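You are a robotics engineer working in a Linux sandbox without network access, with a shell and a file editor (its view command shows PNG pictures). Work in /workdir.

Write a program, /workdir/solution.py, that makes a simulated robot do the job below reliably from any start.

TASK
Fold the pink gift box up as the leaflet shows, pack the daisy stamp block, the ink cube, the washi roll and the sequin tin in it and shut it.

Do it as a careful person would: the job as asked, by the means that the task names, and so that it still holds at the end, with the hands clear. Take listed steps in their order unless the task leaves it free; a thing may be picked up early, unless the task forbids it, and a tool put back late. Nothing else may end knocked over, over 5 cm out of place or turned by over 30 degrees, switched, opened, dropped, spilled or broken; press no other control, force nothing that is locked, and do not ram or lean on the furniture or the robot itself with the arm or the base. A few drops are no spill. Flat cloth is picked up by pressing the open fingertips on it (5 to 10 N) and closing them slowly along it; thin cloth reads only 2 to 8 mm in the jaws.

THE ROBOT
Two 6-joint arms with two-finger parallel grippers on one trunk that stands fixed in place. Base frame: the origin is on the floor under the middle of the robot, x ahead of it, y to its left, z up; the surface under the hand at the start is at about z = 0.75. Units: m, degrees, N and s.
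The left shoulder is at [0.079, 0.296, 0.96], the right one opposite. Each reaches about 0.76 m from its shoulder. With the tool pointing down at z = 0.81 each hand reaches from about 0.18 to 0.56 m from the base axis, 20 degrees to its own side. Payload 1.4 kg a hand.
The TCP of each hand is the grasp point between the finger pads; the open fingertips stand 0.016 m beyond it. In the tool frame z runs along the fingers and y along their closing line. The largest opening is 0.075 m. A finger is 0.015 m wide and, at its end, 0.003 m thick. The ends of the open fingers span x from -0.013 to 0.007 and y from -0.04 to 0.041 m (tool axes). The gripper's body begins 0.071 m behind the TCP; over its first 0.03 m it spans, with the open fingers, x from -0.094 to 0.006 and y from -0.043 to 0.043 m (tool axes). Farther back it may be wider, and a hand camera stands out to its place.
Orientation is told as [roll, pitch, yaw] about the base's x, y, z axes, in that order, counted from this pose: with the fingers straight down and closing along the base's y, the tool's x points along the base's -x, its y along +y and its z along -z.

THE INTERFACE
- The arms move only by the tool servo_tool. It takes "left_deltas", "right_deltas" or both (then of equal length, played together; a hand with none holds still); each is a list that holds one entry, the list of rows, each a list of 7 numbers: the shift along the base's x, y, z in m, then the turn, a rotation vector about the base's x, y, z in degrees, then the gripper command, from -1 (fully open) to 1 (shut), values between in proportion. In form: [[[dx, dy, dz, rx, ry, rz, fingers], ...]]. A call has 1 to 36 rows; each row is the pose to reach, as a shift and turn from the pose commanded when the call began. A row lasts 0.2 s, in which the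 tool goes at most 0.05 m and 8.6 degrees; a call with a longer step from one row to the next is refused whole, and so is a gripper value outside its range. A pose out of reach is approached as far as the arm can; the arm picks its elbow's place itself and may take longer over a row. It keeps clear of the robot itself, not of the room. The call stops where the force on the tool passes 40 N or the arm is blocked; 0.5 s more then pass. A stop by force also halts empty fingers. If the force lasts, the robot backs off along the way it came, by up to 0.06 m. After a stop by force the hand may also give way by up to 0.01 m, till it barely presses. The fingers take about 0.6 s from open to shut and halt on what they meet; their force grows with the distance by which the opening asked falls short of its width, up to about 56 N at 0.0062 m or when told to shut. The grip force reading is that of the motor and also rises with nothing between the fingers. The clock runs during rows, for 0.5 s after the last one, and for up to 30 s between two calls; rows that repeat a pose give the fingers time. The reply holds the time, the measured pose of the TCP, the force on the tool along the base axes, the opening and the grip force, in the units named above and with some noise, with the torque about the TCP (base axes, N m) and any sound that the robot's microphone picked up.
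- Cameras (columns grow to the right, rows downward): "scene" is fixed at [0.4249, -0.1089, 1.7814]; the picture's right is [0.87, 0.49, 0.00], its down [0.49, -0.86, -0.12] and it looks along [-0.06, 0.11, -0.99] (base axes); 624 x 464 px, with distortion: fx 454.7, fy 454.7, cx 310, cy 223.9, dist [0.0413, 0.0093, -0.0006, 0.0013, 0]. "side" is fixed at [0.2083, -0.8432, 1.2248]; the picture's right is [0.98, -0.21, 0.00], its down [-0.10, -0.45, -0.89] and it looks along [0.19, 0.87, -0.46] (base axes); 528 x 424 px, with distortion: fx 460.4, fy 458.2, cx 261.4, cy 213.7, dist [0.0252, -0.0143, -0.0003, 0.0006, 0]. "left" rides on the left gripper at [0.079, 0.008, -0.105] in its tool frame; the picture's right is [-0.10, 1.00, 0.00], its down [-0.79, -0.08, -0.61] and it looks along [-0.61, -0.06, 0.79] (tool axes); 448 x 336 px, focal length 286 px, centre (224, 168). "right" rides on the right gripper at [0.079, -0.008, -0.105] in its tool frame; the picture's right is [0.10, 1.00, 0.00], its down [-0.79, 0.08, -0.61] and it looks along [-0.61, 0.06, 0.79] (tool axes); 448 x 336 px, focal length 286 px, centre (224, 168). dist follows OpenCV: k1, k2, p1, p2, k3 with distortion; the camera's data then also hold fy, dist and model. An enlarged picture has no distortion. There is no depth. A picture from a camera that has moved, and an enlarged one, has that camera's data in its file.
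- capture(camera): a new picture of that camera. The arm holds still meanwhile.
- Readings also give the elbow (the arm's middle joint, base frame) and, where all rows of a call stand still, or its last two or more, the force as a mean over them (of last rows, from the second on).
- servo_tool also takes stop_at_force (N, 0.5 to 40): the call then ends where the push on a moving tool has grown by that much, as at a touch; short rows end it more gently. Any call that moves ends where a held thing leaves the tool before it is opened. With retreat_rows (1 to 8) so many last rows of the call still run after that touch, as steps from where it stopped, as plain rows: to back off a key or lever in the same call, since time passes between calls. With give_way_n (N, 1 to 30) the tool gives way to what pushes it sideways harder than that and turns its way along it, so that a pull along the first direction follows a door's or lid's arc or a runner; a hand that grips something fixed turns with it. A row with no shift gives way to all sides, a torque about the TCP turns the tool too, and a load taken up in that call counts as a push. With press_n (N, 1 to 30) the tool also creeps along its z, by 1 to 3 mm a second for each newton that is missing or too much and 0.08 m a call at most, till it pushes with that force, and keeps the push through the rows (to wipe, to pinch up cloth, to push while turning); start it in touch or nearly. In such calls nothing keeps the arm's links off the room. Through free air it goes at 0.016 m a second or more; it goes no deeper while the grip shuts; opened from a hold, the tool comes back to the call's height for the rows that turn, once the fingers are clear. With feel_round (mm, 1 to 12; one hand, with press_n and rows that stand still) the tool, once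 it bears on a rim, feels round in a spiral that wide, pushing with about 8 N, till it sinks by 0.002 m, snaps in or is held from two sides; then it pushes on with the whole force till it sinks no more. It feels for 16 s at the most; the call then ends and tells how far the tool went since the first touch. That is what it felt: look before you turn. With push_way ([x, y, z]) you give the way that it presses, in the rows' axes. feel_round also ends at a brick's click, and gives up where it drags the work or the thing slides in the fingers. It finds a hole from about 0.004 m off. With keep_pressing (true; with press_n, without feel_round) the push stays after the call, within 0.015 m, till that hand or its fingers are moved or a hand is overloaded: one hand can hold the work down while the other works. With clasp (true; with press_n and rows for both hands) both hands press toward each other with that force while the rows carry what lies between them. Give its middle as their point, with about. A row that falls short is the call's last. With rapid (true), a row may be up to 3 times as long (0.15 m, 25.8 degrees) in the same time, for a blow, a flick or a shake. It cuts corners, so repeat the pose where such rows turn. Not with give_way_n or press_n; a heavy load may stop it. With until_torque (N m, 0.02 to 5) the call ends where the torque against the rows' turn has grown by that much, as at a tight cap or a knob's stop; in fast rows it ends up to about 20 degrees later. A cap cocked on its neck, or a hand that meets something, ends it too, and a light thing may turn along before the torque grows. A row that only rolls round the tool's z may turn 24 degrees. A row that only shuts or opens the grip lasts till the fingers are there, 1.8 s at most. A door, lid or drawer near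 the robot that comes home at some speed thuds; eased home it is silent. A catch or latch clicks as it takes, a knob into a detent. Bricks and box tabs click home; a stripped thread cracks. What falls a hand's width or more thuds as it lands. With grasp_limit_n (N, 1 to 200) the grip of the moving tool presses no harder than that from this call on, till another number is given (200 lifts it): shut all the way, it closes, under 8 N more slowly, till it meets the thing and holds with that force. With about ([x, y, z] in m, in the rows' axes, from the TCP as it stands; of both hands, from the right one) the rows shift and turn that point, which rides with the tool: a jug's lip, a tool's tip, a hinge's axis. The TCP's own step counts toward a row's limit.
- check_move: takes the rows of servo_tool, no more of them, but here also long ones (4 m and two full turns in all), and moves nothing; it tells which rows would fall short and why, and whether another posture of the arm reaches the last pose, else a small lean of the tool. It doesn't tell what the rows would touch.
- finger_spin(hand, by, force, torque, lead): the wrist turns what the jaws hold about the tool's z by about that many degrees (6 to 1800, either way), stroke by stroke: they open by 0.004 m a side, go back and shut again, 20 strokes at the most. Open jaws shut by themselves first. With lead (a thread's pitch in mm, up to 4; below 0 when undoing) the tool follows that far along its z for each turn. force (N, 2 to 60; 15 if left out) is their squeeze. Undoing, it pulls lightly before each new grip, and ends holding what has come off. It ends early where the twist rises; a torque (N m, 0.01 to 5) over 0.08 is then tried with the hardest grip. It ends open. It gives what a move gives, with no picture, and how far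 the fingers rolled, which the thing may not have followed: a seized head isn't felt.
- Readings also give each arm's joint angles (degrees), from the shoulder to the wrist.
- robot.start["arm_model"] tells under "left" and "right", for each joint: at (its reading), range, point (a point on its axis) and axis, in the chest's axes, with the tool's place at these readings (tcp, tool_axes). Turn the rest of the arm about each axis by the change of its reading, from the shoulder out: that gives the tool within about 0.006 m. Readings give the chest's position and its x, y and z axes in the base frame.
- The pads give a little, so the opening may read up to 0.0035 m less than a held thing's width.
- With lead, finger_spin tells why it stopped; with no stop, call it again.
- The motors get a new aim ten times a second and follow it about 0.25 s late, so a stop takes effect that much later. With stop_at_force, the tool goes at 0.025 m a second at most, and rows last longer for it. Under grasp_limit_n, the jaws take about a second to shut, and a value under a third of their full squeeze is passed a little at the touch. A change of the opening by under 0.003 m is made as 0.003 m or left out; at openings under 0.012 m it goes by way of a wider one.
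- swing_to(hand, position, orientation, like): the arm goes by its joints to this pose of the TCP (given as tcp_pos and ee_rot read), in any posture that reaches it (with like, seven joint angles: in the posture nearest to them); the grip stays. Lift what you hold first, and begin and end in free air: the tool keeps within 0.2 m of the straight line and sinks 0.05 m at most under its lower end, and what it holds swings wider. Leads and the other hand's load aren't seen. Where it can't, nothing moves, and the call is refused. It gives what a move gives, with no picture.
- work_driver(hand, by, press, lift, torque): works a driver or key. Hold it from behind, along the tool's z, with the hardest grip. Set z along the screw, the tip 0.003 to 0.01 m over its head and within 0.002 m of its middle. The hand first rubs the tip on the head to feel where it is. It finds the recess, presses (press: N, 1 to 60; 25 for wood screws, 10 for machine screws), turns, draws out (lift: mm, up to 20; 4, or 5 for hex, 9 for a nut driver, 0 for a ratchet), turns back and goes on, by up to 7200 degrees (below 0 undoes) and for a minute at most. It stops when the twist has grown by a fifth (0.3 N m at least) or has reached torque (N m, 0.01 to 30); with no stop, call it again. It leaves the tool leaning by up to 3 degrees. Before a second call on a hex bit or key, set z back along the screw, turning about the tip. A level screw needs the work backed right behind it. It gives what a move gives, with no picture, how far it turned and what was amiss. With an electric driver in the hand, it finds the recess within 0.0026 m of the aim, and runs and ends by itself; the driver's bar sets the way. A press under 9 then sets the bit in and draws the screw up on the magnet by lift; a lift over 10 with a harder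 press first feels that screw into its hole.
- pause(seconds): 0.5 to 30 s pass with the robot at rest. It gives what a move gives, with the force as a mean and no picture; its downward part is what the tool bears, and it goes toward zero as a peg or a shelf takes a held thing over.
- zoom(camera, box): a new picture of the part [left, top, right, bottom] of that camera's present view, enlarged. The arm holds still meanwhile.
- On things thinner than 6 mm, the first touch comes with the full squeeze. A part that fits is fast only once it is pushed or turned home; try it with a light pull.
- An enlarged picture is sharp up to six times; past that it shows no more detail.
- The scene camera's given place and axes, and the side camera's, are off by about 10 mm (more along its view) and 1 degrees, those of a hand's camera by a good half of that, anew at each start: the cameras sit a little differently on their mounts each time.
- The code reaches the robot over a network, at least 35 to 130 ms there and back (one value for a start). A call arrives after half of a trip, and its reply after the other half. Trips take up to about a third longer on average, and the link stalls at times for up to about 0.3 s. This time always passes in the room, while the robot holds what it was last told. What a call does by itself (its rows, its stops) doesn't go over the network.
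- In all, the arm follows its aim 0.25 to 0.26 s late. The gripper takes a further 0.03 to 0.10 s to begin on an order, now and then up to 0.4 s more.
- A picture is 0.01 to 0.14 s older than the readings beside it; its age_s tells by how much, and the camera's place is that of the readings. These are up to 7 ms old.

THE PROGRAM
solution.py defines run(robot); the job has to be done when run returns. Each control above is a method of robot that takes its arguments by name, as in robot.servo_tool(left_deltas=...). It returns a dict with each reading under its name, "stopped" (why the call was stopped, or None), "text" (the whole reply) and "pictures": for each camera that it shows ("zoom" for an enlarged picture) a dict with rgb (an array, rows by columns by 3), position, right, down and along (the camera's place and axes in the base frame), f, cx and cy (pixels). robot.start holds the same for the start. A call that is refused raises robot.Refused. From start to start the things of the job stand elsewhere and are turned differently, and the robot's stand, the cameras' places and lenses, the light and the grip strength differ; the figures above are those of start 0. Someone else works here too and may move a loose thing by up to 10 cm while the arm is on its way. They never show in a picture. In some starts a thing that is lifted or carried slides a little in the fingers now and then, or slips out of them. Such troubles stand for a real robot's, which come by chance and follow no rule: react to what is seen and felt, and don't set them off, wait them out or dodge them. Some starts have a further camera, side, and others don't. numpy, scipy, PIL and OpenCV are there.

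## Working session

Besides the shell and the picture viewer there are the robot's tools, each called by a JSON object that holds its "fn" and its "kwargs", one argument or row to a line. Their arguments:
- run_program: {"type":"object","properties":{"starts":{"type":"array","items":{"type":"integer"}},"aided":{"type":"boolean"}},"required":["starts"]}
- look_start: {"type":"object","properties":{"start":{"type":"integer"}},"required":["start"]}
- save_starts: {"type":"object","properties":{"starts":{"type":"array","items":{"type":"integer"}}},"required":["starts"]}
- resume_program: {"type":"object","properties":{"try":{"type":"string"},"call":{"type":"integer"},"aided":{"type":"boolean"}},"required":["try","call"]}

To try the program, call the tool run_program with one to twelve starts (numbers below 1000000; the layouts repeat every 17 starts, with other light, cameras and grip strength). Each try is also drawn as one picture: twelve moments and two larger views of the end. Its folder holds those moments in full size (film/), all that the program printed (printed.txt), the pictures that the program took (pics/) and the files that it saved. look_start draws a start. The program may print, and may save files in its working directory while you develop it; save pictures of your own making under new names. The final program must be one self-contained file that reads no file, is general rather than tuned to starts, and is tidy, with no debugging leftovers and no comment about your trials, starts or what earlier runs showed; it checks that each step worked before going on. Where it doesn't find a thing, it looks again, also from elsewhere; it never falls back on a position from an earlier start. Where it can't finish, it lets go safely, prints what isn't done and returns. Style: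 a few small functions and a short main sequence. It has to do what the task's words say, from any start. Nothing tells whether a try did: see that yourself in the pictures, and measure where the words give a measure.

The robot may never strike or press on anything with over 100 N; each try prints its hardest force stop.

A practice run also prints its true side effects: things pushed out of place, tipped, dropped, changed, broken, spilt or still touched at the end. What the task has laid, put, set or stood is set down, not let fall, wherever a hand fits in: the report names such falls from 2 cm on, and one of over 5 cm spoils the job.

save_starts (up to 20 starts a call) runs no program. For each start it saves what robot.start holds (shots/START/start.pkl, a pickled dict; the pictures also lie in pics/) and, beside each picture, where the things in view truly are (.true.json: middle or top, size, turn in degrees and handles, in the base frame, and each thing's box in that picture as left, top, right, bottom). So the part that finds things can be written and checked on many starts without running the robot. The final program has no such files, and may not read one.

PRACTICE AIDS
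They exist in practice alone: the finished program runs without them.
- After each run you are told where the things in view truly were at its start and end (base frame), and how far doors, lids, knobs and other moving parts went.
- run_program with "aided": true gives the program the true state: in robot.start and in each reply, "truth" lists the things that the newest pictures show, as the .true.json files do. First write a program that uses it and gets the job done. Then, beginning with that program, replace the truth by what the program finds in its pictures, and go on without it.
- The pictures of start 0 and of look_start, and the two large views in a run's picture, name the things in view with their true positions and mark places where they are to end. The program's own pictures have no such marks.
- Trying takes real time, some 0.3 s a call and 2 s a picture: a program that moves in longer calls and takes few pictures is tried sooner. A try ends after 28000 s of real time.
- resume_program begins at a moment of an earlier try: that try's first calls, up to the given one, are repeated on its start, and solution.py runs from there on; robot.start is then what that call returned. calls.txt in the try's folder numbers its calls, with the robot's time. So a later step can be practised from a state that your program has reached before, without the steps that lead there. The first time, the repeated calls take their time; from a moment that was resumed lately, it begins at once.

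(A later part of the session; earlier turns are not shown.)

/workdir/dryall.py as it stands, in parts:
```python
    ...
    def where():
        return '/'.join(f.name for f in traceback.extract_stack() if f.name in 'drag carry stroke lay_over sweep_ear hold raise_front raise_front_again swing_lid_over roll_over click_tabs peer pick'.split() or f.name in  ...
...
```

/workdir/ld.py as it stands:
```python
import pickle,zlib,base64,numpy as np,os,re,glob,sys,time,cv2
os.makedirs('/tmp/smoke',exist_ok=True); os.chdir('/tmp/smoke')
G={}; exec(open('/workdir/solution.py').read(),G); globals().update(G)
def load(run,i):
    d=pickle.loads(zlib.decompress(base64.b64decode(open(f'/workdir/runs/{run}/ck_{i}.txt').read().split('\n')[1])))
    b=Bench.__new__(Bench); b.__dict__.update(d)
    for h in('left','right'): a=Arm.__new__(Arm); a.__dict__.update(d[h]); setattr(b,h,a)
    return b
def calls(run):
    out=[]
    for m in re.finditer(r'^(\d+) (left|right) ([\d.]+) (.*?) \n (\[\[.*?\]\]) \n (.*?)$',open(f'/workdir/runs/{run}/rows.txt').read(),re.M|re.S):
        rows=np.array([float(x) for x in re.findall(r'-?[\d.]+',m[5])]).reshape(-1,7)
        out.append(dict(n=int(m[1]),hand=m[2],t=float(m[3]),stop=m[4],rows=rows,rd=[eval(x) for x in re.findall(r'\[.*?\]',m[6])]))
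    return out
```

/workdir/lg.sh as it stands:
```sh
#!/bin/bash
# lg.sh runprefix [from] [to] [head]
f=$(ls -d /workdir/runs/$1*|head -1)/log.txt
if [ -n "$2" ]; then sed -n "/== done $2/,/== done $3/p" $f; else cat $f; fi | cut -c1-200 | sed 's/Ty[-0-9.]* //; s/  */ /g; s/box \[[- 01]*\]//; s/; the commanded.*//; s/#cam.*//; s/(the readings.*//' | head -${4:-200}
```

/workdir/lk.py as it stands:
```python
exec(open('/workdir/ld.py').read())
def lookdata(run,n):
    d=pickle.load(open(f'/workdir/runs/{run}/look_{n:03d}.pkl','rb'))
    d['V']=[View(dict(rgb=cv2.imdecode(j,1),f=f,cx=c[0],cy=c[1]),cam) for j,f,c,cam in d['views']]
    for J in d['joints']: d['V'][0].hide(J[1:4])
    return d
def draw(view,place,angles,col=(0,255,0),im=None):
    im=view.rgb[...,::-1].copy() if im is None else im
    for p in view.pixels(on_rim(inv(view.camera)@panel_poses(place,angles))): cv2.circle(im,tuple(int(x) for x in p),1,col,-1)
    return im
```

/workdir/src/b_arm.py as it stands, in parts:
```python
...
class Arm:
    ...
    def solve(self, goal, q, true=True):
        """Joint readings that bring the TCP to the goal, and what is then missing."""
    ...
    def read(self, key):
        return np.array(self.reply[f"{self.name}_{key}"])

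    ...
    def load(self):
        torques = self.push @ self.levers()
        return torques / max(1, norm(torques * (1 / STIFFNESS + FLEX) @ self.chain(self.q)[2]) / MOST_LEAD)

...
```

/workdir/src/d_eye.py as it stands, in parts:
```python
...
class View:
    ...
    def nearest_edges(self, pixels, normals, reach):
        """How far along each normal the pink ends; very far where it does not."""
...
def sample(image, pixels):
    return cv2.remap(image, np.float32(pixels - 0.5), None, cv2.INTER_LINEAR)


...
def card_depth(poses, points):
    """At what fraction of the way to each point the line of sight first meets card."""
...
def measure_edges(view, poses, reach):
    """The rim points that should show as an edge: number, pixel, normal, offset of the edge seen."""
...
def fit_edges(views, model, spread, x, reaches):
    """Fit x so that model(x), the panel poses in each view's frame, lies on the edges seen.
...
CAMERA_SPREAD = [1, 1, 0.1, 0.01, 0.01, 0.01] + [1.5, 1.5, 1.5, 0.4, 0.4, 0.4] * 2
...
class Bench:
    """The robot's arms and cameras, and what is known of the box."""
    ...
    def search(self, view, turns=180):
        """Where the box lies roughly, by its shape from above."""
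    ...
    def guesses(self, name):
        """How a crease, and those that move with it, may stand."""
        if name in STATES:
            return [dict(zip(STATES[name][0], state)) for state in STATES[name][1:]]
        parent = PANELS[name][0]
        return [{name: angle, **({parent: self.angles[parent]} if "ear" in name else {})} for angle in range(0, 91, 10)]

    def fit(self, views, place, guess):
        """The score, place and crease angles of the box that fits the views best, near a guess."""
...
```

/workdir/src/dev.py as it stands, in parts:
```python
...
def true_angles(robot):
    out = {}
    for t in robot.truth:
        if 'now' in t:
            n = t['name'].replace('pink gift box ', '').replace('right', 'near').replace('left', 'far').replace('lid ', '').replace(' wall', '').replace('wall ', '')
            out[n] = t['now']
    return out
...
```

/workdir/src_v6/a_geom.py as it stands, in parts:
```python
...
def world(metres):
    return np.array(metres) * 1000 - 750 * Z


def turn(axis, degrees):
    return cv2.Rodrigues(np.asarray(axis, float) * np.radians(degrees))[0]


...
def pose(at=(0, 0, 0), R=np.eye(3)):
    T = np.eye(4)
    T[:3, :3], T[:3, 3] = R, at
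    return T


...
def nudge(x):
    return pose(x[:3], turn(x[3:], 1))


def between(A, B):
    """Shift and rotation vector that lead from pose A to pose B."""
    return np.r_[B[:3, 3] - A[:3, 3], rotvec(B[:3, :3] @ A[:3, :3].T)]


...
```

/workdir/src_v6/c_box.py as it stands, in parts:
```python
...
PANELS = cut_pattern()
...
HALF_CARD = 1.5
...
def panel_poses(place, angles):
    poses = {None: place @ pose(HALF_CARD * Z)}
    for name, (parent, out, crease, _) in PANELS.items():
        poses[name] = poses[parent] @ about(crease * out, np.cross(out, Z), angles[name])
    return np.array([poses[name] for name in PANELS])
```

```bash
cd /workdir && ./lg.sh 112_start61 0 1 | grep -E "look|WRONG|goal|FAILED|over|roll"; ./lg.sh 112_start61 | head -12; cat > lk2.py <<'E'
exec(open('/workdir/lk.py').read())
def fitfull(b,views,place,guess):
    angles = {**b.angles, **guess}
    names = [name for name in PANELS if name in guess or "ear" in name or angles[name] > 5]
    spread = np.r_[20, 20, 8, [12 if name in guess else 3 for name in names], CAMERA_SPREAD[:6 * len(views)]]
    def box(x):
        changed = {name: angles[name] + change for name, change in zip(names, x[3:])}
        return place @ pose((x[0], x[1], 0), turn(Z, x[2])), {**angles, **changed}
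    def model(x):
        poses, errors = panel_poses(*box(x)), x[3 + len(names):].reshape(-1, 6)
        return [inv(view.camera @ nudge(error)) @ poses for view, error in zip(views, errors)]
    x, score = fit_edges(views, model, spread, 0 * spread, (30, 20, 12, 7, 4, 3))
    ims=[];per=[]
    for v,P in zip(views,model(x)):
        sh,px,nm,off=measure_edges(v,P,3)
        k=560/v.rgb.shape[1]; im=cv2.resize(v.rgb[...,::-1],None,fx=k,fy=k)
        for p,o in zip(px,off): cv2.circle(im,tuple(int(c) for c in p*k),2,(0,255,0) if abs(o)<1.5 else (255,0,0),-1)
        ims.append(cv2.resize(im,(560,420))); per.append(((abs(off)<1.5).sum(),(abs(off)>=1.5).sum()))
    return score,box(x),x,ims,per
E
cat > t1.py <<'E'
exec(open('/workdir/lk2.py').read())
rows=[]
for run,n,gs in (('112_start57',19,(70,90)),('112_start61',14,(0,90)),('112_start63',18,(0,90))):
    d=lookdata(run,n)
    b=Bench.__new__(Bench); b.place=d['place']; b.angles=d['angles']; b.last_x={}
    row=[]
    for g in gs:
        par=PANELS[d['name']][0]
        s,(p,a),x,ims,per=fitfull(b,d['V'],b.place,{d['name']:g,par:b.angles[par]})
        print(run,g,s,per,x.round(1)); row+=ims
    rows.append(np.hstack(row))
cv2.imwrite('/workdir/v1.png',cv2.resize(np.vstack(rows),None,fx=0.9,fy=0.9))
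E
python3 - < t1.py
```

```text
goal 398 -170 -4
 look#3 [ 402. -168.] -3.5 sc 383 off [0 0 1 0 0] 
roll r [15 36 6] e [-5 5 5] F [ 3 1 28] o48/0 box [-8 -4 0 0 0] fs:32
 look#4 [ 391. -171.] -3.3 sc 266 off [ 1 -1 1 0 0] fs 36(31.5) 
goal 398 -170 -4
roll r [27 33 7] e [-3 1 6] F [ 1 0 25] o20/0  fbe:-5 ffe:-5 fs:138
 look#5 [ 391. -171.] -3.2 sc 175 off [ 0 -1 1 0 0] fs 82(81.4) 
goal 398 -170 -4
over 155 r [49 34 6] e [-6 4 4] F [ 4 0 28] o33/5  fbe:-19 ffe:-19 fs:144
 look#6 [ 391. -170.] -3.2 sc 227 off [-1 -1 1 0 0] fs 81(87.1) 
WRONG far side
goal 398 -170 -4
over 159 r [50 33 5] e [-7 4 4] F [ 4 0 28] o32/5  fbe:-29 ffe:-29 fs:147
 look#7 [ 392. -170.] -3.2 sc 224 off [-1 -1 1 0 0] fs 89(89.2) 
goal 389 -215 -11
 look#8 [ 390. -212.] -10.9 sc 261 off [0 0 1 0 0] 
roll r [ 15 -33 8] e [-5 -2 7] F [ 0 2 27] o57/7  fbe:-20 ns:59
 look#9 [ 391. -212.] -10.8 sc 365 off [0 0 0 0 0] ns 27(27.1) base 0(?) 
goal 389 -215 -11
roll r [ 20 -31 11] e [-8 -3 9] F [ 2 1 28] o47/3  ns:94
 look#10 [ 391. -212.] -10.8 sc 394 off [0 0 0 0 0] ns 48(48.7) base 0(?) 
goal 389 -215 -11
roll r [ 33 -33 8] e [-5 -3 6] F [-1 1 27] o31/0  ns:125
 look#11 [ 390. -211.] -10.7 sc 276 off [ 0 -1 1 0 0] ns 90(73.6) base 0(?) 
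WRONG near side
 look#12 [ 389. -211.] -10.7 sc 267 off [ 1 -1 1 0 0] fs 90(?) 
blank [ 484.4 -140.3] [-8.4 11.1 0.4 0.5 1.5 16.8 -0. -0.4 0.1] 448.0
room 260 634 1311 [382.9 219.6] [320 124]
 look#1 [ 484. -140.] -3.6 sc 446 off [0 0 0 0 0] 
mount [-6.4 5.7 0.3 -0.3]
329.0 600.0 730.5 820.0 952.0 1105.0 cal right [ 0.2 -1.5 0.4 -5.7 -0.3 2.3 -0.2 0.1 -0.3 0.3 0.1 -0.2 -15.6 -15.5 2.3 0.2 -0.6 0.3 0.1 0.1 0. -0.1 0.3 -0.1]
 look#2 [ 484. -140.] -3.6 sc 446 off [0 0 0 0 0] 
mount [-2.4 3.5 3.1 -0.3]
430.5 547.0 653.0 780.5 1027.0 1242.0 cal left [ 0.1 0.3 0.4 1.1 1.9 0.1 -0.1 -0. 0.2 0.3 0.7 0.1 14.8 -13.6 10.6 0.2 -0.9 -0.1 0.1 -0. 0.2 -0.3 -0.3 0. ]
== done 0 prepare call 41 sim 100 real 102
goal 398 -170 -4
hold r [ -4 -59 6] e [-2 0 4] F [ 0 0 22] o5/0  
dragged [ -7. -2. -16.] r [-83 -93 5] e [3 1 3] F [ 9 3 18] o5/0 box [-80 -32 0 0 0] 
112_start57 70 282.5 [(np.int64(201), np.int64(30)), (np.int64(73), np.int64(25))] [ 0.2 -0.1  0.   0.3  2.5 -0.  -0.4  0.7  1.2 -0.1 -0.1  0.1 -0.  -0.  -0.   0.   0.1 -0.7  0.2  0.1  0.1 -0.2]
112_start57 90 257.5 [(np.int64(232), np.int64(27)), (np.int64(77), np.int64(16))] [ 0.3 -0.1  0.  -0.3 -3.2 -0.  -0.4  0.7  1.2 -0.1 -0.1  0.1 -0.  -0.  -0.   0.   0.1 -0.6 -0.   0.   0.1 -0.2]
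112_start61 0 259.0 [(np.int64(238), np.int64(65)), (np.int64(95), np.int64(77))] [-0.   0.3  0.1  0.2 -0.  -0.   0.   0.1  1.6  0.2 -0.1  0.   0.  -0.  -0.  -0.  -0.2  0.2  0.  -0.1 -0.   0.1]
112_start61 90 210.5 [(np.int64(169), np.int64(26)), (np.int64(86), np.int64(63))] [ -0.    0.4   0.1   0.2  -0.   -0.  -19.    0.    2.1   0.4  -0.1   0.   -0.   -0.   -0.    0.   -0.3   0.2  -0.   -0.   -0.    0.1]
112_start63 0 249.0 [(np.int64(146), np.int64(38)), (np.int64(147), np.int64(49))] [-0.2 -0.   0.  -0.   0.5  0.1  0.6 -0.5  0.3  0.1  0.   0.   0.  -0.  -0.   0.   0.  -0.   0.   0.   0.   0. ]
112_start63 90 242.5 [(np.int64(143), np.int64(62)), (np.int64(144), np.int64(30))] [-0.2  0.   0.  -0.1  0.5  0.1  0.7 -2.8  0.3  0.1  0.   0.   0.   0.   0.  -0.   0.  -0.  -0.1  0.   0.   0. ]
```

View /workdir/v1.png

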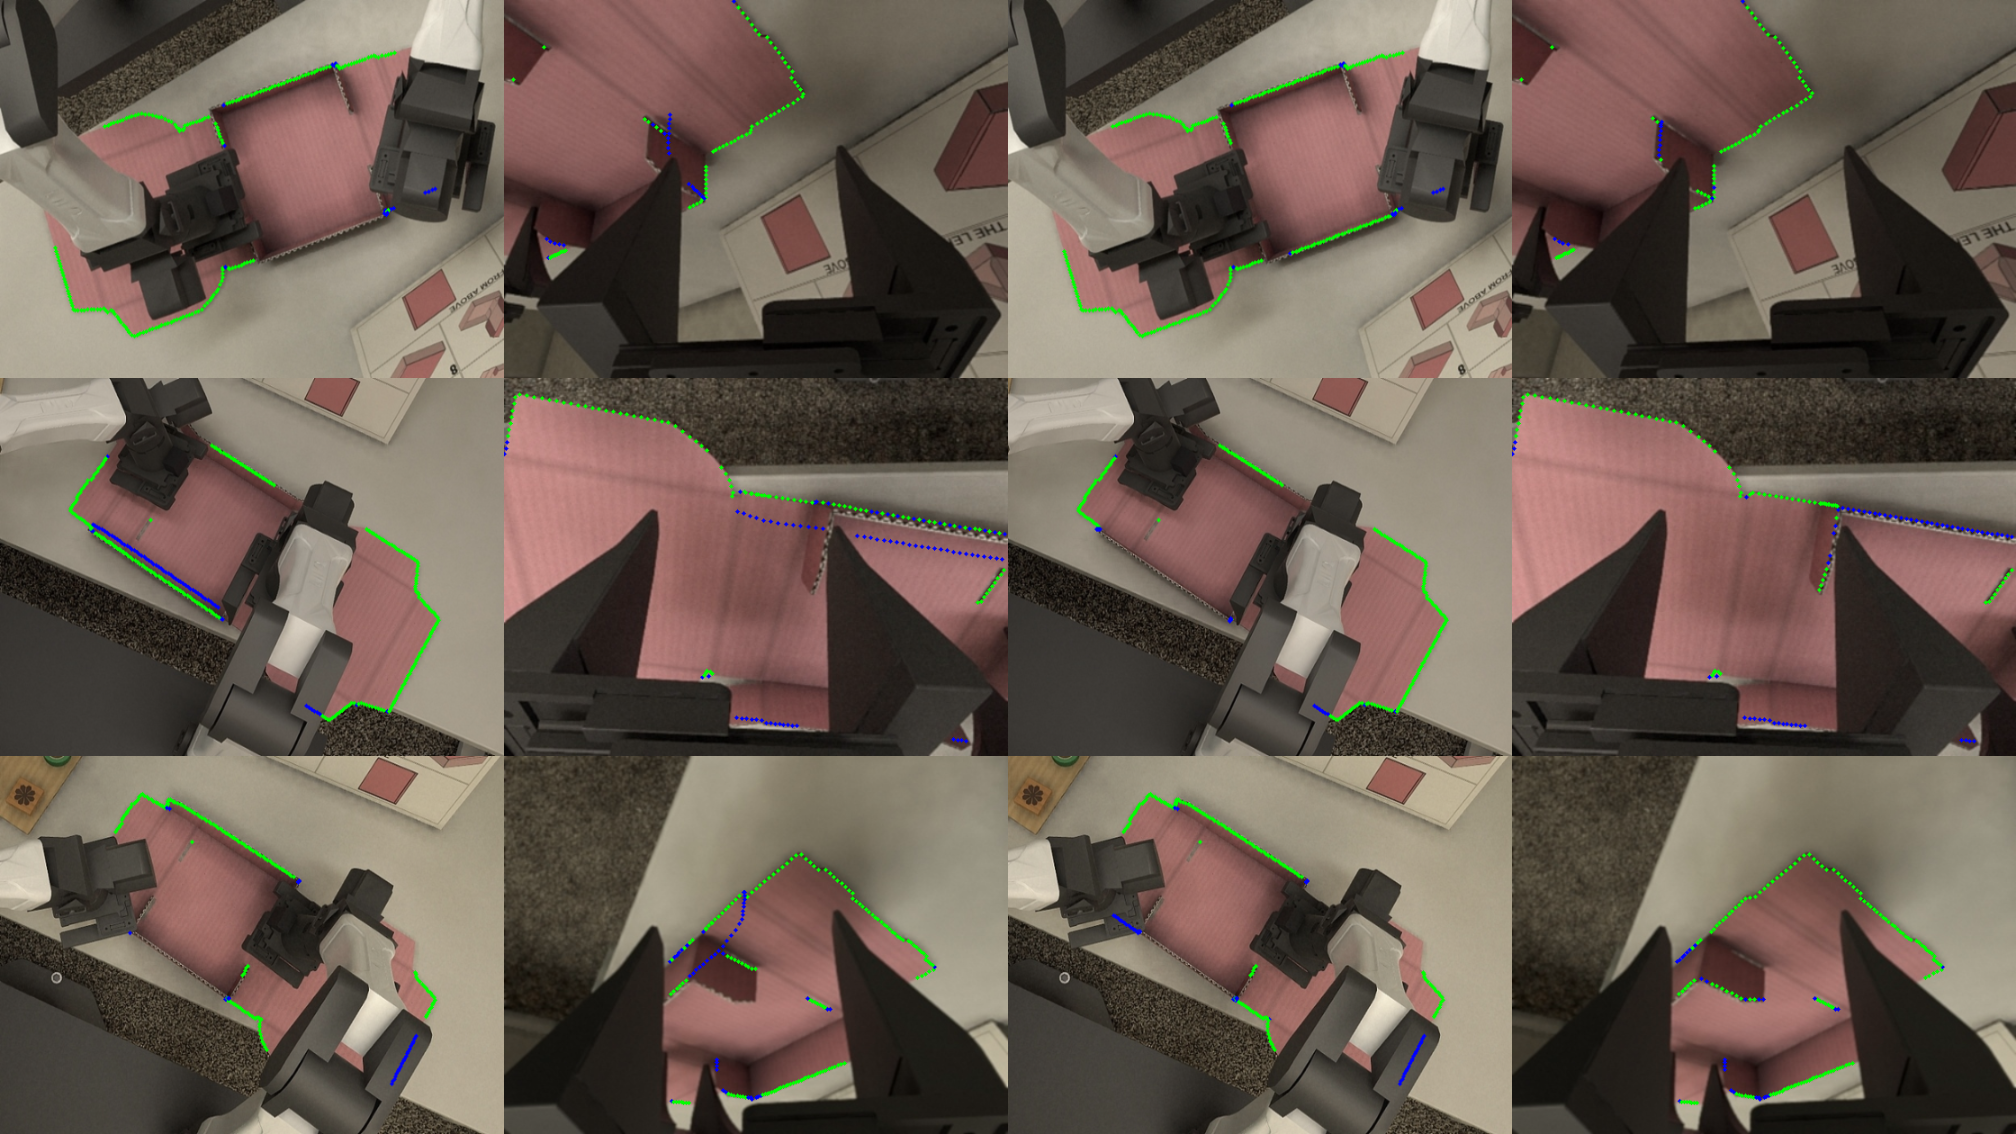

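```bash
cd /workdir && cp -r src src_v7 && cat > ev.py <<'E'
import os
os.environ['OMP_NUM_THREADS']=os.environ['OPENBLAS_NUM_THREADS']='1'
exec(open('/workdir/lk.py').read())
cv2.setNumThreads(1)
variant=sys.argv[1]; pats=sys.argv[2].split(',')
exec(open('/workdir/var_%s.py'%variant).read(),G)
G['fit_edges'].__globals__['LAST_FIT']=LF=[]
class R: pass
out=[];t0=time.time()
for pat in pats:
  for f in sorted(glob.glob(f'/workdir/runs/{pat}*/look_*.pkl')):
    run=f.split('/')[-2]; n=int(f[-7:-4]); d=lookdata(run,n)
    if not d['name'] or d['to_mine'] is None: continue
    r=R(); r.truth=d['truth']; ta=true_angles(r)
    if d['name'] not in ta: continue
    if len(sys.argv)>3 and not re.search(sys.argv[3],d['name']): continue
    b=Bench.__new__(Bench); b.place=d['place']; b.angles=dict(d['angles']); b.last_x={}
    for k,v in ta.items():
        if k in b.angles and k!=d['name'] and ('side' in k or 'ear' in k) and abs(b.angles[k]-v)>10 and v>0: b.angles[k]=v
    t=[t for t in r.truth if t['name']=='pink gift box']
    T=d['to_mine']@pose(world(t[0]['centre'])-1.5*Z,turn(Z,t[0]['yaw']-180)) if t else None
    fits=[]
    for g in b.guesses(d['name']):
        s,p,a=b.fit(d['V'],b.place,g)
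        fits.append(dict(g=g,s=s,a=a,off=None if T is None else between(p,T),per=list(LF)))
    out.append(dict(run=run,n=n,name=d['name'],ta=ta,fits=fits,prior=d['angles']))
    if len(out)%20==0: pickle.dump(out,open(f'/workdir/ev_{variant}.pkl','wb')); print(len(out),round(time.time()-t0),flush=True)
pickle.dump(out,open(f'/workdir/ev_{variant}.pkl','wb'))
print('done',len(out),time.time()-t0)
E
cat > var_A.py <<'E'
def extent(pixels):
    return (1 / np.exp(-(cdist(pixels, pixels) / 6) ** 2).sum(1)).sum()
def fit_edges(views, model, spread, x, reaches):
    for reach in reaches:
        now, moved = model(x), [model(x + 0.01 * e) for e in np.eye(len(x))]
        J, offsets, places = [], [], []
        for k, view in enumerate(views):
            shown, pixels, normals, offset = measure_edges(view, now[k], reach)
            J.append([((view.pixels(on_rim(m[k])[shown]) - pixels) * normals).sum(1) * 100 for m in moved])
            offsets.append(offset); places.append(pixels + 1e4 * k)
        J, offsets, step = np.hstack(J).T, np.hstack(offsets), 0 * x
        for sharpness in range(2, 8):
            weight = (2 / reach / (1 + ((offsets - J @ step) * sharpness / reach) ** 2)) ** 2
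            known = J.T @ (J * weight[:, None]) + np.diag(spread ** -2.0)
            step = np.linalg.solve(known, J.T @ (weight * offsets) - x / spread ** 2)
        x = x + step
    met = abs(offsets - J @ step) < 1.5; places = np.vstack(places)
    LAST_FIT[:] = met.sum(), (~met).sum(), extent(places[met]), extent(places[~met]), ((x / spread) ** 2).sum()
    return x, met.sum() - 0.5 * (~met).sum()
E
cp var_A.py var_C.py; cat >> var_C.py <<'E'
RIM_FACE = np.r_[np.ones(len(RIM)), -np.ones(RIM_CUT.sum())]
RIM, RIM_NORMAL, RIM_PANEL, RIM_CUT = (np.concatenate([a, a[RIM_CUT]]) for a in (RIM, RIM_NORMAL, RIM_PANEL, RIM_CUT))
def on_rim(poses, offset=0, face=RIM_FACE):
    facing = -np.sign((poses[:, :3, 2] * poses[:, :3, 3]).sum(1))
    points = RIM + offset + HALF_CARD * (face * facing[RIM_PANEL])[:, None] * Z
    return np.einsum("nij,nj->ni", poses[RIM_PANEL, :3, :3], points) + poses[RIM_PANEL, :3, 3]
def measure_edges(view, poses, reach):
    def on_card(pixels):
        return np.isfinite(card_depth(poses, np.c_[pixels - view.centre, np.full(len(pixels), view.focal)]))
    points = on_rim(poses)
    pixels, distances = view.pixels(points), norm(points, axis=1)
    cut_shows = RIM_CUT & (((on_rim(poses, 4 * RIM_NORMAL) - points) * points).sum(1) < -distances)
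    normals = (view.pixels(on_rim(poses, np.cross(Z, RIM_NORMAL))) - pixels) @ [[0, -1], [1, 0]]
    beyond = np.where(cut_shows[:, None], on_rim(poses, 0, -RIM_FACE), on_rim(poses, RIM_NORMAL))
    normals *= (np.sign(((view.pixels(beyond) - pixels) * normals).sum(1)) / (norm(normals, axis=1) + 1e-9))[:, None]
    shown = (card_depth(poses, points) > 1 - 2 / distances) & (points[:, 2] > 30) & on_card(pixels - 4 * normals)
    shown &= cut_shows | (RIM_FACE > 0) & ~on_card(pixels + 5 * normals)
    shown = np.flatnonzero(shown & (sample(view.clear, pixels[None])[0] > 0.99))
    offsets = view.nearest_edges(pixels[shown], normals[shown], reach) if len(shown) else np.zeros(0)
    return shown, pixels[shown], normals[shown], offsets
E
ls runs/111*/look_* runs/112*/look_* runs/108*/look_* | wc -l
(python3 - A 112,111 < ev.py > evA.txt 2>&1 &) ; (python3 - C 112,111 < ev.py > evC.txt 2>&1 &); sleep 120; tail -n 3 evA.txt evC.txt
```

```text
1538
==> evA.txt <==
20 43
40 88

==> evC.txt <==
20 60
40 120
```

```bash
cd /workdir && ./lg.sh 112_start55 0 1 | tail -62; echo; ./lg.sh 112_start44 3 4 | tail -50 | head -36
```

```text
 look#12 [ 400. -235.] -12.7 sc 410 off [ 0 1 1 -1 0] ns 41(40.3) base -0(?) 
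goal 394 -225 -11
 look#13 [ 398. -228.] -11.5 sc 312 off [0 1 1 0 0] 
TEXT ['stopped in row 6 (right hand): the arm was blocked (hand on something outside)
TEXT ['stopped in row 5 (right hand): the arm was blocked (hand on something outside)
begun r [ 33 -33 4] e [ 1 -2 1] F [-2 2 26] o70/0  ns:40
roll r [ 29 -31 6] e [-3 0 4] F [ 3 2 22] o26/0  ns:124
 look#14 [ 388. -228.] -11.1 sc 332 off [0 0 1 0 0] ns 72(72.8) base -0(?) 
goal 394 -225 -11
TEXT ['stopped in row 7 (right hand): the arm was blocked (hand on something outside)
TEXT ['stopped in row 6 (right hand): the arm was blocked (hand on something outside)
over 155 r [ 44 -30 8] e [-12 -1 6] F [ 4 1 23] o33/4  nbe:-6 nfe:-6 ns:138
 look#15 [ 387. -228.] -11.1 sc 330 off [1 1 1 0 0] ns 82(82.0) base -0(?) 
goal 394 -225 -11
TEXT ['stopped in row 7 (right hand): the arm was blocked (hand on something outside)
TEXT ['stopped in row 6 (right hand): the arm was blocked (hand on something outside)
over 159 r [ 44 -31 7] e [-15 -1 5] F [ 4 2 22] o32/4  nbe:-9 nfe:-9 ns:139
TEXT ["right hand out of reach, approached as far as the arm can: row 12 (row 12: the arm would meet the robot's body; short by 0.004 m and 0.0 degrees)"]
 look#16 [ 387. -229.] -11.1 sc 343 off [0 1 1 0 0] ns 82(82.4) base -0(?) 
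goal 394 -225 -11
TEXT ['stopped in row 7 (right hand): the arm was blocked (hand on something outside)
TEXT ['stopped in row 6 (right hand): the arm was blocked (hand on something outside)
over 163 r [ 38 -32 7] e [-17 -2 4] F [ 4 2 23] o28/4  nbe:-8 nfe:-8
 look#17 [ 386. -229.] -11.1 sc 341 off [0 1 0 0 0] ns 82(82.4) base -0(?) 
goal 394 -225 -11
TEXT ['stopped in row 7 (right hand): the arm was blocked (hand on something outside)
TEXT ['stopped in row 6 (right hand): the arm was blocked (hand on something outside)
over 167 r [ 38 -32 6] e [-20 -2 3] F [ 3 2 23] o28/4  nbe:-9 nfe:-9
TEXT ["right hand out of reach, approached as far as the arm can: row 12 (row 12: the arm would meet the robot's body; short by 0.003 m and 0.0 degrees)"]
 look#18 [ 386. -229.] -11.1 sc 336 off [0 0 1 0 0] ns 82(82.4) base -0(?) 
goal 394 -225 -11
TEXT ['stopped in row 7 (right hand): the arm was blocked (hand on something outside)
TEXT ['stopped in row 6 (right hand): the arm was blocked (hand on something outside)
over 168 r [ 38 -32 6] e [-21 -2 3] F [ 2 2 22] o29/5  
TEXT ["right hand out of reach, approached as far as the arm can: row 12 (row 12: the arm would meet the robot's body; short by 0.003 m and 0.0 degrees)"]
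 look#19 [ 385. -229.] -11.1 sc 334 off [1 0 0 0 0] ns 82(82.4) base -0(?) 
goal 394 -225 -11
TEXT ['stopped in row 7 (right hand): the arm was blocked (hand on something outside)
TEXT ['stopped in row 6 (right hand): the arm was blocked (hand on something outside)
over 168 r [ 38 -32 6] e [-21 -2 3] F [ 3 2 24] o29/4  
TEXT ["right hand out of reach, approached as far as the arm can: row 11 (row 11: the arm would meet the robot's body; short by 0.004 m and 0.0 degrees)"]
 look#20 [ 385. -229.] -11.1 sc 340 off [0 0 0 0 0] ns 82(82.4) base -0(?) 
goal 394 -225 -11
 look#21 [ 391. -228.] -11.1 sc 294 off [0 1 1 0 0] 
TEXT ['stopped in row 7 (right hand): the arm was blocked (hand on something outside)
TEXT ['stopped in row 6 (right hand): the arm was blocked (hand on something outside)
TEXT ['stopped in row 19 (right hand): the force on the tool passed its limit at 40 N 
MISHAP the near side would not stand up | the right arm was held up ['lay_over', 'play']
 elsewhere? [29.5 -8.4 0. 0. 0. 0. ]
 look#22 [ 422. -235.] -12.5 sc 469 off [ 0 0 1 -1 0] ns 82(82.5) base -0(?) 
goal 394 -225 -11
 look#23 [ 396. -228.] -11.3 sc 299 off [0 1 1 0 0] 
TEXT ['stopped in row 7 (right hand): the arm was blocked (hand on something outside)
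TEXT ['stopped in row 6 (right hand): the arm was blocked (hand on something outside)
over 168 r [ 37 -32 6] e [-20 -2 4] F [ 3 2 22] o28/4  
 look#24 [ 396. -228.] -11.4 sc 348 off [0 1 1 0 0] ns 82(82.5) base -0(?) 
goal 394 -225 -11
TEXT ['stopped in row 7 (right hand): the arm was blocked (hand on something outside)
TEXT ['stopped in row 6 (right hand): the arm was blocked (hand on something outside)
over 168 r [ 35 -32 5] e [-21 -2 3] F [ 2 1 22] o27/4  nbe:-7 nfe:-7 ns:137
 look#25 [ 396. -228.] -11.4 sc 354 off [0 1 0 0 0] ns 82(82.5) base -0(?) 
FAILED fold_sides Stuck('the near side would not stand up') 

 look#33 [ 367. -152.] -0.3 sc 384 off [ 0 -1 1 0 0] nw 35(34.3) lid 1(0.0) 
goal 366 -150 0
TEXT ['stopped in row 6 (right hand): the arm was blocked (hand on something outside)
TEXT ['stopped in row 5 (right hand): the arm was blocked (hand on something outside)
TEXT ['stopped in row 4 (right hand): the arm was blocked (hand on something outside)
MISHAP the near wing would not stand up | the right hand could not bear down ['stroke', 'press']
 look#34 [ 367. -151.] -0.3 sc 386 off [ 1 -1 1 0 0] nw 35(34.3) lid 1(0.0) 
goal 366 -150 0
TEXT ['stopped in row 6 (right hand): the arm was blocked (hand on something outside)
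TEXT ['stopped in row 5 (right hand): the arm was blocked (hand on something outside)
TEXT ['stopped in row 4 (right hand): the arm was blocked (hand on something outside)
MISHAP the near wing would not stand up | the right hand could not bear down ['stroke', 'press']
 look#35 [ 367. -151.] -0.3 sc 372 off [0 0 1 0 0] nw 34(34.3) lid 1(0.0) 
goal 366 -150 0
TEXT ['stopped in row 6 (right hand): the arm was blocked (hand on something outside)
TEXT ['stopped in row 5 (right hand): the arm was blocked (hand on something outside)
TEXT ['stopped in row 2 (right hand): the arm was blocked (hand on something outside)
MISHAP the near wing would not stand up | the right arm was held up ['stroke', 'go', 'play']
 look#36 [ 369. -152.] 0.6 sc 402 off [ 1 -1 0 0 0] nw 35(34.3) lid 1(-0.0) 
goal 366 -150 0
TEXT ['stopped in row 6 (right hand): the arm was blocked (hand on something outside)
TEXT ['stopped in row 5 (right hand): the arm was blocked (hand on something outside)
begun r [ 29 -221 4] e [0 3 1] F [-1 -3 24] o63/0  nw:34
roll r [ 18 -223 7] e [-10 1 5] F [ 2 -3 21] o29/0  nw:112
 look#37 [ 366. -151.] -0.2 sc 370 off [-1 0 0 0 0] nw 56(56.9) lid 0(-0.0) 
goal 366 -150 0
TEXT ['stopped in row 7 (right hand): the arm was blocked (hand on something outside)
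TEXT ['stopped in row 6 (right hand): the arm was blocked (hand on something outside)
TEXT ['stopped in row 5 (right hand): the arm was blocked (hand on something outside)
MISHAP the near wing would not stand up | the right hand could not bear down ['lay_over', 'press']
 look#38 [ 365. -151.] -0.4 sc 411 off [0 0 1 0 0] nw 58(56.9) lid 0(0.0) 
goal 366 -150 0
TEXT ['stopped in row 7 (right hand): the arm was blocked (hand on something outside)
TEXT ['stopped in row 6 (right hand): the arm was blocked (hand on something outside)
TEXT ['stopped in row 5 (right hand): the arm was blocked (hand on something outside)
MISHAP the near wing would not stand up | the right hand could not bear down ['lay_over', 'press']
```

```bash
cd /workdir && cat > t1.py <<'E'
exec(open('/workdir/ld.py').read())
for run in ('112_start44','112_start55'):
    C=calls(run); k=0
    for i,c in enumerate(C):
        if 'block' in c['stop'] and 'block' not in C[i-1]['stop']:
            k+=1
            if k in (4,):
                for cc in C[i-1:i+4]:
                    print(run,cc['n'],cc['t'],cc['stop'][:30],cc['rd']); print(cc['rows'])
    b=load(run,1); print(b.right.errors)
E
python3 - < t1.py; grep -h -m1 "was blocked" runs/112_start44/log.txt; for r in runs/11[12]_* runs/108_*; do echo -n "$(basename $r):$(grep -c 'was blocked' $r/log.txt) "; done; sed -n '/def play/,/def send/p' src_v6/b_arm.py
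```

```text
112_start44 218 427.6 None [[0.2459, 0.5276, 0.9938], [0.5, -5.8, 51.2], [-50.5, 9.1, 0.0, 90.8, 74.3, 90.5, 0.7], [0.8, 0.4, -0.1]]
[[ 0.1 -0.1  0.4  0.3  0.1  0.1 -1. ]]
112_start44 219 429.9 stopped in row 6 (right hand): [[0.3086, -0.2299, 0.7755], [12.0, 3.4, 79.7], [21.7, 30.3, 0.0, 119.0, 42.6, 86.5, -58.0], [-0.7, 1.6, 5.2]]
[[-10.5   1.8 -11.1   1.1   2.4  -0.1  -1. ]
 [-15.3   3.2 -15.9   1.8   3.5  -0.3  -1. ]
 [-20.3   4.5 -20.5   2.5   4.6  -0.4  -1. ]
 [-25.4   5.8 -24.9   3.2   5.7  -0.6  -1. ]
 [-30.5   7.1 -29.2   3.9   6.8  -0.7  -1. ]
 [-35.7   8.4 -33.4   4.6   7.9  -0.9  -1. ]]
112_start44 220 430.6 None [[0.2459, 0.5276, 0.9938], [0.5, -5.8, 51.2], [-50.5, 9.1, 0.0, 90.8, 74.3, 90.5, 0.7], [-0.7, 0.0, 0.4]]
[[ 0.1 -0.1  0.4  0.3  0.1  0.1 -1. ]]
112_start44 221 432.2 None [[0.3081, -0.2295, 0.7762], [12.3, 3.4, 79.9], [21.8, 30.4, 0.0, 118.8, 43.1, 86.4, -58.1], [0.0, -0.6, 27.3]]
[[-10.    1.9 -10.8   1.1   2.3  -0.1  -1. ]
 [-14.7   3.3 -15.5   1.8   3.4  -0.3  -1. ]
 [-19.5   4.7 -20.    2.5   4.4  -0.4  -1. ]
 [-24.4   6.  -24.4   3.2   5.5  -0.6  -1. ]
 [-29.3   7.3 -28.7   3.9   6.6  -0.7  -1. ]]
112_start44 222 436.5 None [[0.329, -0.2309, 0.7845], [34.1, 0.8, 79.8], [14.8, 48.5, 0.0, 91.8, 71.5, 76.9, -68.5], [4.4, -0.2, 21.8]]
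[[  8.3   1.1  -0.6   1.8   3.4   0.4  -1. ]
 [ 18.7   1.8  -0.2   3.    5.5   0.7  -1. ]
 [ 29.2   2.2  -0.9   4.2   7.4   1.1  -1. ]
 [ 39.6   2.4  -2.5   5.4   9.4   1.6  -1. ]
 [ 49.7   2.2  -5.    6.6  11.4   2.1  -0.9]
 [ 56.    1.9  -7.6   7.1  12.2   2.3  -0.9]
 [ 62.    1.4 -10.4   7.6  12.9   2.6  -0.8]
 [ 67.5   0.9 -13.4   8.1  13.6   2.8  -0.7]
 [ 72.6   0.4 -16.4   8.5  14.3   3.   -0.6]
 [ 77.2  -0.1 -19.4   8.9  14.8   3.2  -0.5]
 [ 81.2  -0.6 -22.3   9.2  15.2   3.4  -0.4]
 [ 83.4  -1.2 -24.2   9.3  15.1   3.4  -0.3]
 [ 85.3  -2.5 -25.8   9.   14.9   3.5  -0.2]
 [ 87.4  -6.6 -27.    7.3  14.5   3.8  -0.1]
 [ 94.2  -0.8 -20.5   7.   10.6   3.4  -0. ]
 [ 91.3  -0.9 -18.7   6.3   9.2   3.1   0. ]
 [ 86.4  -1.1 -16.    5.5   7.4   2.7   0.1]
 [ 78.8  -1.4 -12.7   4.4   5.2   2.2   0.2]]
[  0.7  -1.3   1.   -6.4  -0.1   2.6  -0.2   0.   -0.2   0.3   0.4  -0.1 -24.8 -11.7   5.   -0.   -0.6   0.3   0.1   0.3   0.1  -0.5  -0.1  -0.2]
112_start55 207 432.5 None [[0.2725, -0.2477, 0.7698], [6.8, 3.9, 72.0], [21.7, 22.7, 0.0, 133.1, 32.0, 88.6, -50.2], [-0.3, -0.2, 26.0]]
[[-14.1   0.9  -8.3   1.    3.2  -0.2  -1. ]
 [-20.7   2.3 -11.9   1.7   4.6  -0.3  -1. ]
 [-27.3   3.6 -15.2   2.5   6.1  -0.5  -1. ]
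 [-34.    4.8 -18.3   3.2   7.6  -0.7  -1. ]
 [-40.7   6.1 -21.2   4.    9.1  -0.9  -1. ]]
112_start55 208 434.2 stopped in row 1 (right hand): [[0.278, -0.2464, 0.7709], [6.3, 3.8, 71.9], [21.6, 22.9, 0.0, 132.1, 32.3, 88.9, -50.2], [-1.5, 1.7, 6.1]]
[[ 3.1 -2.6 -1.5 -0.3  0.7  0.5 -0.9]]
112_start55 209 435.0 None [[0.2417, 0.5215, 0.9943], [0.6, -4.0, 51.2], [-50.3, 9.1, 0.0, 90.9, 75.9, 90.7, 0.8], [0.1, -0.1, -0.7]]
[[-0.1  0.5  0.5  0.3 -0.   0.1 -1. ]]
112_start55 210 437.9 None [[0.2763, -0.2524, 0.961], [8.0, 5.2, 73.1], [20.8, 3.3, 0.0, 107.2, 79.0, 89.2, -52.0], [0.0, -0.5, -1.8]]
[[  5.4  -1.1   7.6  -0.3   0.3   0.6  -0.9]
 [  9.2  -0.2  17.8  -0.3   0.2   0.7  -0.9]
 [ 14.3   0.8  34.5  -0.2   0.2   0.9  -0.9]
 [ 19.1   1.8  56.9  -0.2   0.1   1.1  -0.9]
 [ 21.8   2.5  83.5  -0.2  -0.    1.1  -0.9]
 [ 21.8   2.2 112.2  -0.2  -0.1   1.1  -0.9]
 [ 19.    0.8 140.2  -0.2  -0.1   1.1  -0.9]
 [ 14.1  -1.3 165.   -0.2  -0.2   1.1  -0.9]
 [  8.8  -3.6 184.2  -0.2  -0.2   1.1  -0.9]
 [  4.7  -5.2 196.4  -0.2  -0.2   1.1  -0.9]
 [  3.2  -5.8 200.5  -0.2  -0.2   1.1  -0.9]]
112_start55 212 444.0 None [[0.2486, -0.5258, 0.9921], [-0.3, -4.8, -50.0], [-49.9, 10.0, 0.0, 90.3, 74.9, 90.3, 0.0], [-1.9, 1.3, -1.4]]
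[[   1.2   -1.6   -2.7   -0.5    0.3   -2.9   -1. ]
 [   8.3   -8.    -6.1   -0.9   -0.2   -6.4   -1. ]
 [  15.   -19.7   -5.1   -1.1   -1.3  -12.    -1. ]
 [  20.2  -35.9   -3.3   -1.2   -2.   -19.5   -1. ]
 [  22.7  -46.    -2.3   -1.3   -2.4  -24.1   -1. ]
 [  25.1  -56.2   -1.2   -1.4   -2.9  -28.7   -1. ]
 [  26.9  -68.3   -0.    -1.6   -3.4  -34.    -1. ]
 [  28.8  -80.3    1.1   -1.7   -3.8  -39.2   -1. ]
 [  29.5  -93.8    2.4   -1.9   -4.4  -45.    -1. ]
 [  30.2 -107.3    3.6   -2.1   -4.9  -50.7   -1. ]
 [  29.5 -121.7    4.9   -2.3   -5.4  -56.6   -1. ]
 [  28.9 -136.1    6.2   -2.5   -6.   -62.5   -1. ]
 [  26.6 -150.7    7.5   -2.8   -6.5  -68.5   -1. ]
 [  24.4 -165.3    8.7   -3.    -7.1  -74.4   -1. ]
 [  20.8 -179.5    9.9   -3.2   -7.6  -80.1   -1. ]
 [  17.1 -193.7   11.1   -3.5   -8.1  -85.8   -1. ]
 [  12.4 -206.8   12.2   -3.7   -8.6  -91.1   -1. ]
 [   7.7 -219.8   13.4   -4.    -9.1  -96.4   -1. ]
 [   2.4 -231.1   14.3   -4.2   -9.6 -101.    -1. ]
 [  -2.9 -242.5   15.3   -4.4  -10.1 -105.6   -1. ]
 [ -13.2 -260.7   17.    -4.8  -10.9 -113.1   -1. ]
 [ -21.8 -274.1   18.2   -5.1  -11.5 -118.8   -1. ]
 [ -27.5 -282.2   19.    -5.3  -11.8 -122.2   -1. ]
 [ -29.5 -284.9   19.2   -5.4  -12.  -123.4   -1. ]]
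[ 0.  -0.8 -0.  -4.3 -0.  -5.8 -0.1  0.   0.1  0.4 -0.1 -0.  -7.4 -2.2  2.4 -0.4 -0.2 -0.1 -0.1 -0.3  0.1  0.1 -0.1  0.1]
TEXT ['stopped in row 7 (right hand): the arm was blocked (hand on something outside); the commanded pose is now the measured one']
111_start44:117 111_start46:0 111_start47:0 111_start48:1 111_start49:0 111_start50:0 111_start51:0 111_start52:0 111_start53:0 111_start54:0 111_start55:0 111_start62:0 112_start44:47 112_start51:0 112_start55:24 112_start56:0 112_start57:0 112_start58:3 112_start59:0 112_start60:0 112_start61:0 112_start63:0 112_start64:1 112_start71:0 108_start27:9 108_start34:0 108_start35:0 108_start36:0 108_start37:2 108_start38:16 108_start39:0 108_start40:0 108_start41:0 108_start42:0 108_start43:0 108_start45:1     def play(self, squeeze=25):
        """Send the queued rows. Go on where card merely slid from the grip, or a wanted push was taken for a block."""
        rows, self.rows, self.squeeze, stops, at_once = self.rows, [], squeeze, 0, 36
        while rows:
            rows, self.at_rest = in_short_steps(self.command, rows), []
            done, self.at_rest = self.send(rows[:at_once]), rows[-1:]
            (goal, fingers), rows, text = rows[done - 1], rows[done:], self.reply["text"]
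            if ("left the tool" in text or "blocked" in text and self.push.any()) and stops < 8:
                n, at_once = (16, 2) if "blocked" in text else (8, 36)
                step, stops = between(self.command, goal), stops + 1
                rows[:0] = [(advance(self.command, step * (k + 1) / n), fingers) for k in range(n)]
            elif "would meet" in text and norm(between(self.command, self.at_rest[0][0])) < 40:
                return
            elif "would meet" in text or self.reply["stopped"]:
                self.q, self.push, self.way, self.trim = self.joints(), 0 * Z, np.zeros(6), np.zeros(6)
                self.at_rest = [(self.command, fingers)]
                raise Stuck(f"the {self.name} arm was held up")

    def send(self, rows):
```

```bash
cd /workdir && cat > t1.py <<'E'
exec(open('/workdir/ld.py').read())
for run in ('112_start44','112_start55','112_start58'):
    C=[c for c in calls(run) if c['hand']=='right']
    for i,c in enumerate(C):
        if i and ('block' in C[i-1]['stop'] or 'block' in c['stop']):
            p=C[i-1]
            mv=1000*(np.array(c['rd'][0])-p['rd'][0]); dj=np.array(c['rd'][2])-p['rd'][2]
            m=re.search(r'row (\d+)',c['stop']); r=c['rows'][int(m[1])-1 if m else -1]
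            if len(c['rows'])<9: print(run[-2:],c['n'],'A' if 'block' in p['stop'] else ' ','B' if m else '-',m[1] if m else '',len(c['rows']),'d%.0f r%.1f'%(norm(r[:3]),norm(r[3:6])),'mv%.1f'%norm(mv),'along %.1f'%(mv@r[:3]/norm(r[:3])),'dj%.1f'%abs(dj).max(),'Fz',c['rd'][3][2])
E
python3 - < t1.py | awk 'NR%1==0' | head -70;  tail -qn 1 evA.txt evC.txt
```

```text
44 193   B 7 7 d49 r9.9 mv1.3 along 1.2 dj0.1 Fz 4.9
44 195 A B 6 6 d50 r9.4 mv0.2 along 0.1 dj0.1 Fz 5.7
44 197 A -  5 d42 r7.9 mv1.8 along 0.7 dj0.3 Fz 26.4
44 217   B 7 7 d49 r9.8 mv0.9 along 0.7 dj0.2 Fz 5.8
44 219 A B 6 6 d50 r9.2 mv0.5 along -0.3 dj0.2 Fz 5.2
44 221 A -  5 d42 r7.7 mv0.9 along -0.1 dj0.5 Fz 27.3
44 240   B 7 7 d48 r9.9 mv1.3 along 1.2 dj0.2 Fz 5.1
44 242 A -  6 d50 r9.4 mv5.0 along 4.4 dj0.4 Fz 27.9
44 308   B 7 7 d63 r10.9 mv1.1 along 1.1 dj0.3 Fz 6.5
44 310 A -  6 d63 r10.6 mv6.5 along 6.3 dj0.5 Fz 29.7
44 448   B 6 6 d65 r7.6 mv1.7 along 1.2 dj0.5 Fz 4.6
44 450 A -  5 d69 r7.6 mv1.2 along -0.0 dj0.3 Fz 23.3
44 506   B 6 6 d42 r9.0 mv1.4 along 1.1 dj0.6 Fz 5.4
44 508 A B 5 5 d43 r9.3 mv0.2 along 0.0 dj0.2 Fz 6.3
44 510 A B 4 4 d37 r7.9 mv0.1 along 0.0 dj0.1 Fz 4.0
44 528   B 6 6 d42 r9.5 mv0.7 along 0.6 dj0.6 Fz 7.6
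44 530 A B 5 5 d42 r8.8 mv0.0 along 0.0 dj0.2 Fz 6.4
44 532 A B 4 4 d35 r7.5 mv0.4 along -0.3 dj0.1 Fz 4.8
44 549   B 6 6 d43 r9.1 mv0.8 along 0.6 dj0.4 Fz 7.1
44 551 A B 5 5 d44 r9.3 mv0.3 along 0.2 dj0.1 Fz 8.4
44 553 A B 4 4 d37 r7.8 mv0.2 along -0.2 dj0.2 Fz 5.9
44 568   B 6 6 d39 r9.5 mv1.5 along 1.4 dj0.6 Fz 6.0
44 570 A B 5 5 d41 r9.3 mv0.2 along 0.0 dj0.1 Fz 5.6
44 572 A -  4 d35 r7.8 mv1.4 along 0.9 dj0.3 Fz 22.2
44 593   B 6 6 d47 r10.9 mv1.1 along 0.8 dj0.1 Fz 6.3
44 595 A B 5 5 d49 r10.7 mv0.2 along -0.0 dj0.2 Fz 7.8
44 597 A B 4 4 d41 r8.9 mv0.2 along -0.1 dj0.1 Fz 4.4
44 613   B 6 6 d47 r10.9 mv1.4 along 1.3 dj0.2 Fz 5.5
44 615 A B 5 5 d47 r10.2 mv0.5 along 0.4 dj0.2 Fz 7.4
44 617 A B 4 4 d40 r8.5 mv0.3 along -0.2 dj0.1 Fz 5.9
44 634   B 6 6 d47 r10.6 mv1.4 along 1.4 dj0.2 Fz 7.5
44 636 A B 5 5 d48 r10.5 mv0.4 along -0.2 dj0.1 Fz 6.6
44 638 A B 4 4 d40 r8.8 mv0.1 along -0.1 dj0.1 Fz 3.6
44 656   B 6 6 d47 r10.8 mv1.1 along 1.1 dj0.2 Fz 7.3
44 658 A B 5 5 d49 r10.7 mv0.2 along -0.1 dj0.1 Fz 8.2
44 660 A B 4 4 d41 r8.9 mv0.2 along -0.2 dj0.1 Fz 6.7
44 677   B 6 6 d47 r10.9 mv1.3 along 1.2 dj0.2 Fz 7.2
44 679 A B 5 5 d46 r10.0 mv0.2 along 0.2 dj0.2 Fz 6.3
44 681 A -  4 d38 r8.3 mv2.2 along 1.4 dj0.5 Fz 23.3
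44 682   B 2 2 d10 r0.7 mv8.4 along 7.6 dj2.3 Fz 6.4
44 699   B 6 6 d48 r10.9 mv1.4 along 1.4 dj0.2 Fz 5.5
44 701 A B 5 5 d48 r10.4 mv0.2 along 0.1 dj0.2 Fz 5.5
44 703 A -  4 d41 r8.7 mv2.9 along 1.9 dj0.6 Fz 22.7
44 723   B 7 7 d48 r10.7 mv1.4 along 1.2 dj0.2 Fz 7.0
44 725 A B 6 6 d50 r10.1 mv0.3 along 0.3 dj0.1 Fz 8.0
44 727 A B 5 5 d41 r8.4 mv0.1 along -0.1 dj0.1 Fz 7.1
44 745   B 7 7 d48 r10.7 mv1.5 along 1.3 dj0.2 Fz 7.2
44 747 A B 6 6 d49 r9.8 mv0.3 along 0.1 dj0.3 Fz 7.4
44 749 A B 5 5 d40 r8.2 mv0.1 along -0.0 dj0.1 Fz 5.7
44 764   B 7 7 d49 r10.8 mv1.4 along 1.4 dj0.2 Fz 6.1
44 766 A B 6 6 d49 r10.1 mv0.4 along 0.3 dj0.1 Fz 7.8
44 768 A B 5 5 d41 r8.3 mv0.3 along -0.3 dj0.1 Fz 6.3
44 784   B 7 7 d49 r10.8 mv1.1 along 1.0 dj0.2 Fz 6.6
44 786 A B 6 6 d48 r9.7 mv0.2 along 0.2 dj0.1 Fz 7.5
44 788 A B 5 5 d40 r8.0 mv0.1 along -0.1 dj0.1 Fz 5.1
55 131   B 6 6 d37 r8.2 mv1.1 along 0.9 dj0.5 Fz 4.7
55 133 A -  5 d38 r8.2 mv2.8 along 1.7 dj0.5 Fz 25.3
55 135   B 6 6 d5 r8.7 mv8.4 along 8.2 dj9.0 Fz 0.3
55 205   B 6 6 d45 r10.4 mv0.7 along 0.7 dj0.3 Fz 6.6
55 207 A -  5 d46 r10.0 mv4.4 along 3.6 dj0.6 Fz 26.0
55 208   B 1 1 d4 r0.9 mv5.8 along 2.8 dj1.0 Fz 6.1
55 231   B 6 6 d45 r10.5 mv1.4 along 1.4 dj0.2 Fz 7.7
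55 233 A B 5 5 d46 r9.9 mv0.2 along 0.2 dj0.1 Fz 6.6
55 235 A -  4 d39 r8.3 mv1.3 along 0.6 dj0.4 Fz 23.2
55 256   B 7 7 d48 r10.3 mv1.4 along 1.3 dj0.3 Fz 7.7
55 258 A B 6 6 d49 r9.9 mv0.8 along -0.4 dj0.2 Fz 6.2
55 260 A -  5 d41 r8.2 mv1.6 along 1.0 dj0.3 Fz 26.3
55 278   B 7 7 d48 r10.3 mv1.1 along 1.0 dj0.3 Fz 7.3
55 280 A B 6 6 d50 r9.8 mv0.3 along -0.2 dj0.3 Fz 7.7
55 282 A -  5 d41 r8.2 mv2.7 along 2.1 dj0.3 Fz 26.1
300 686
220 690
```

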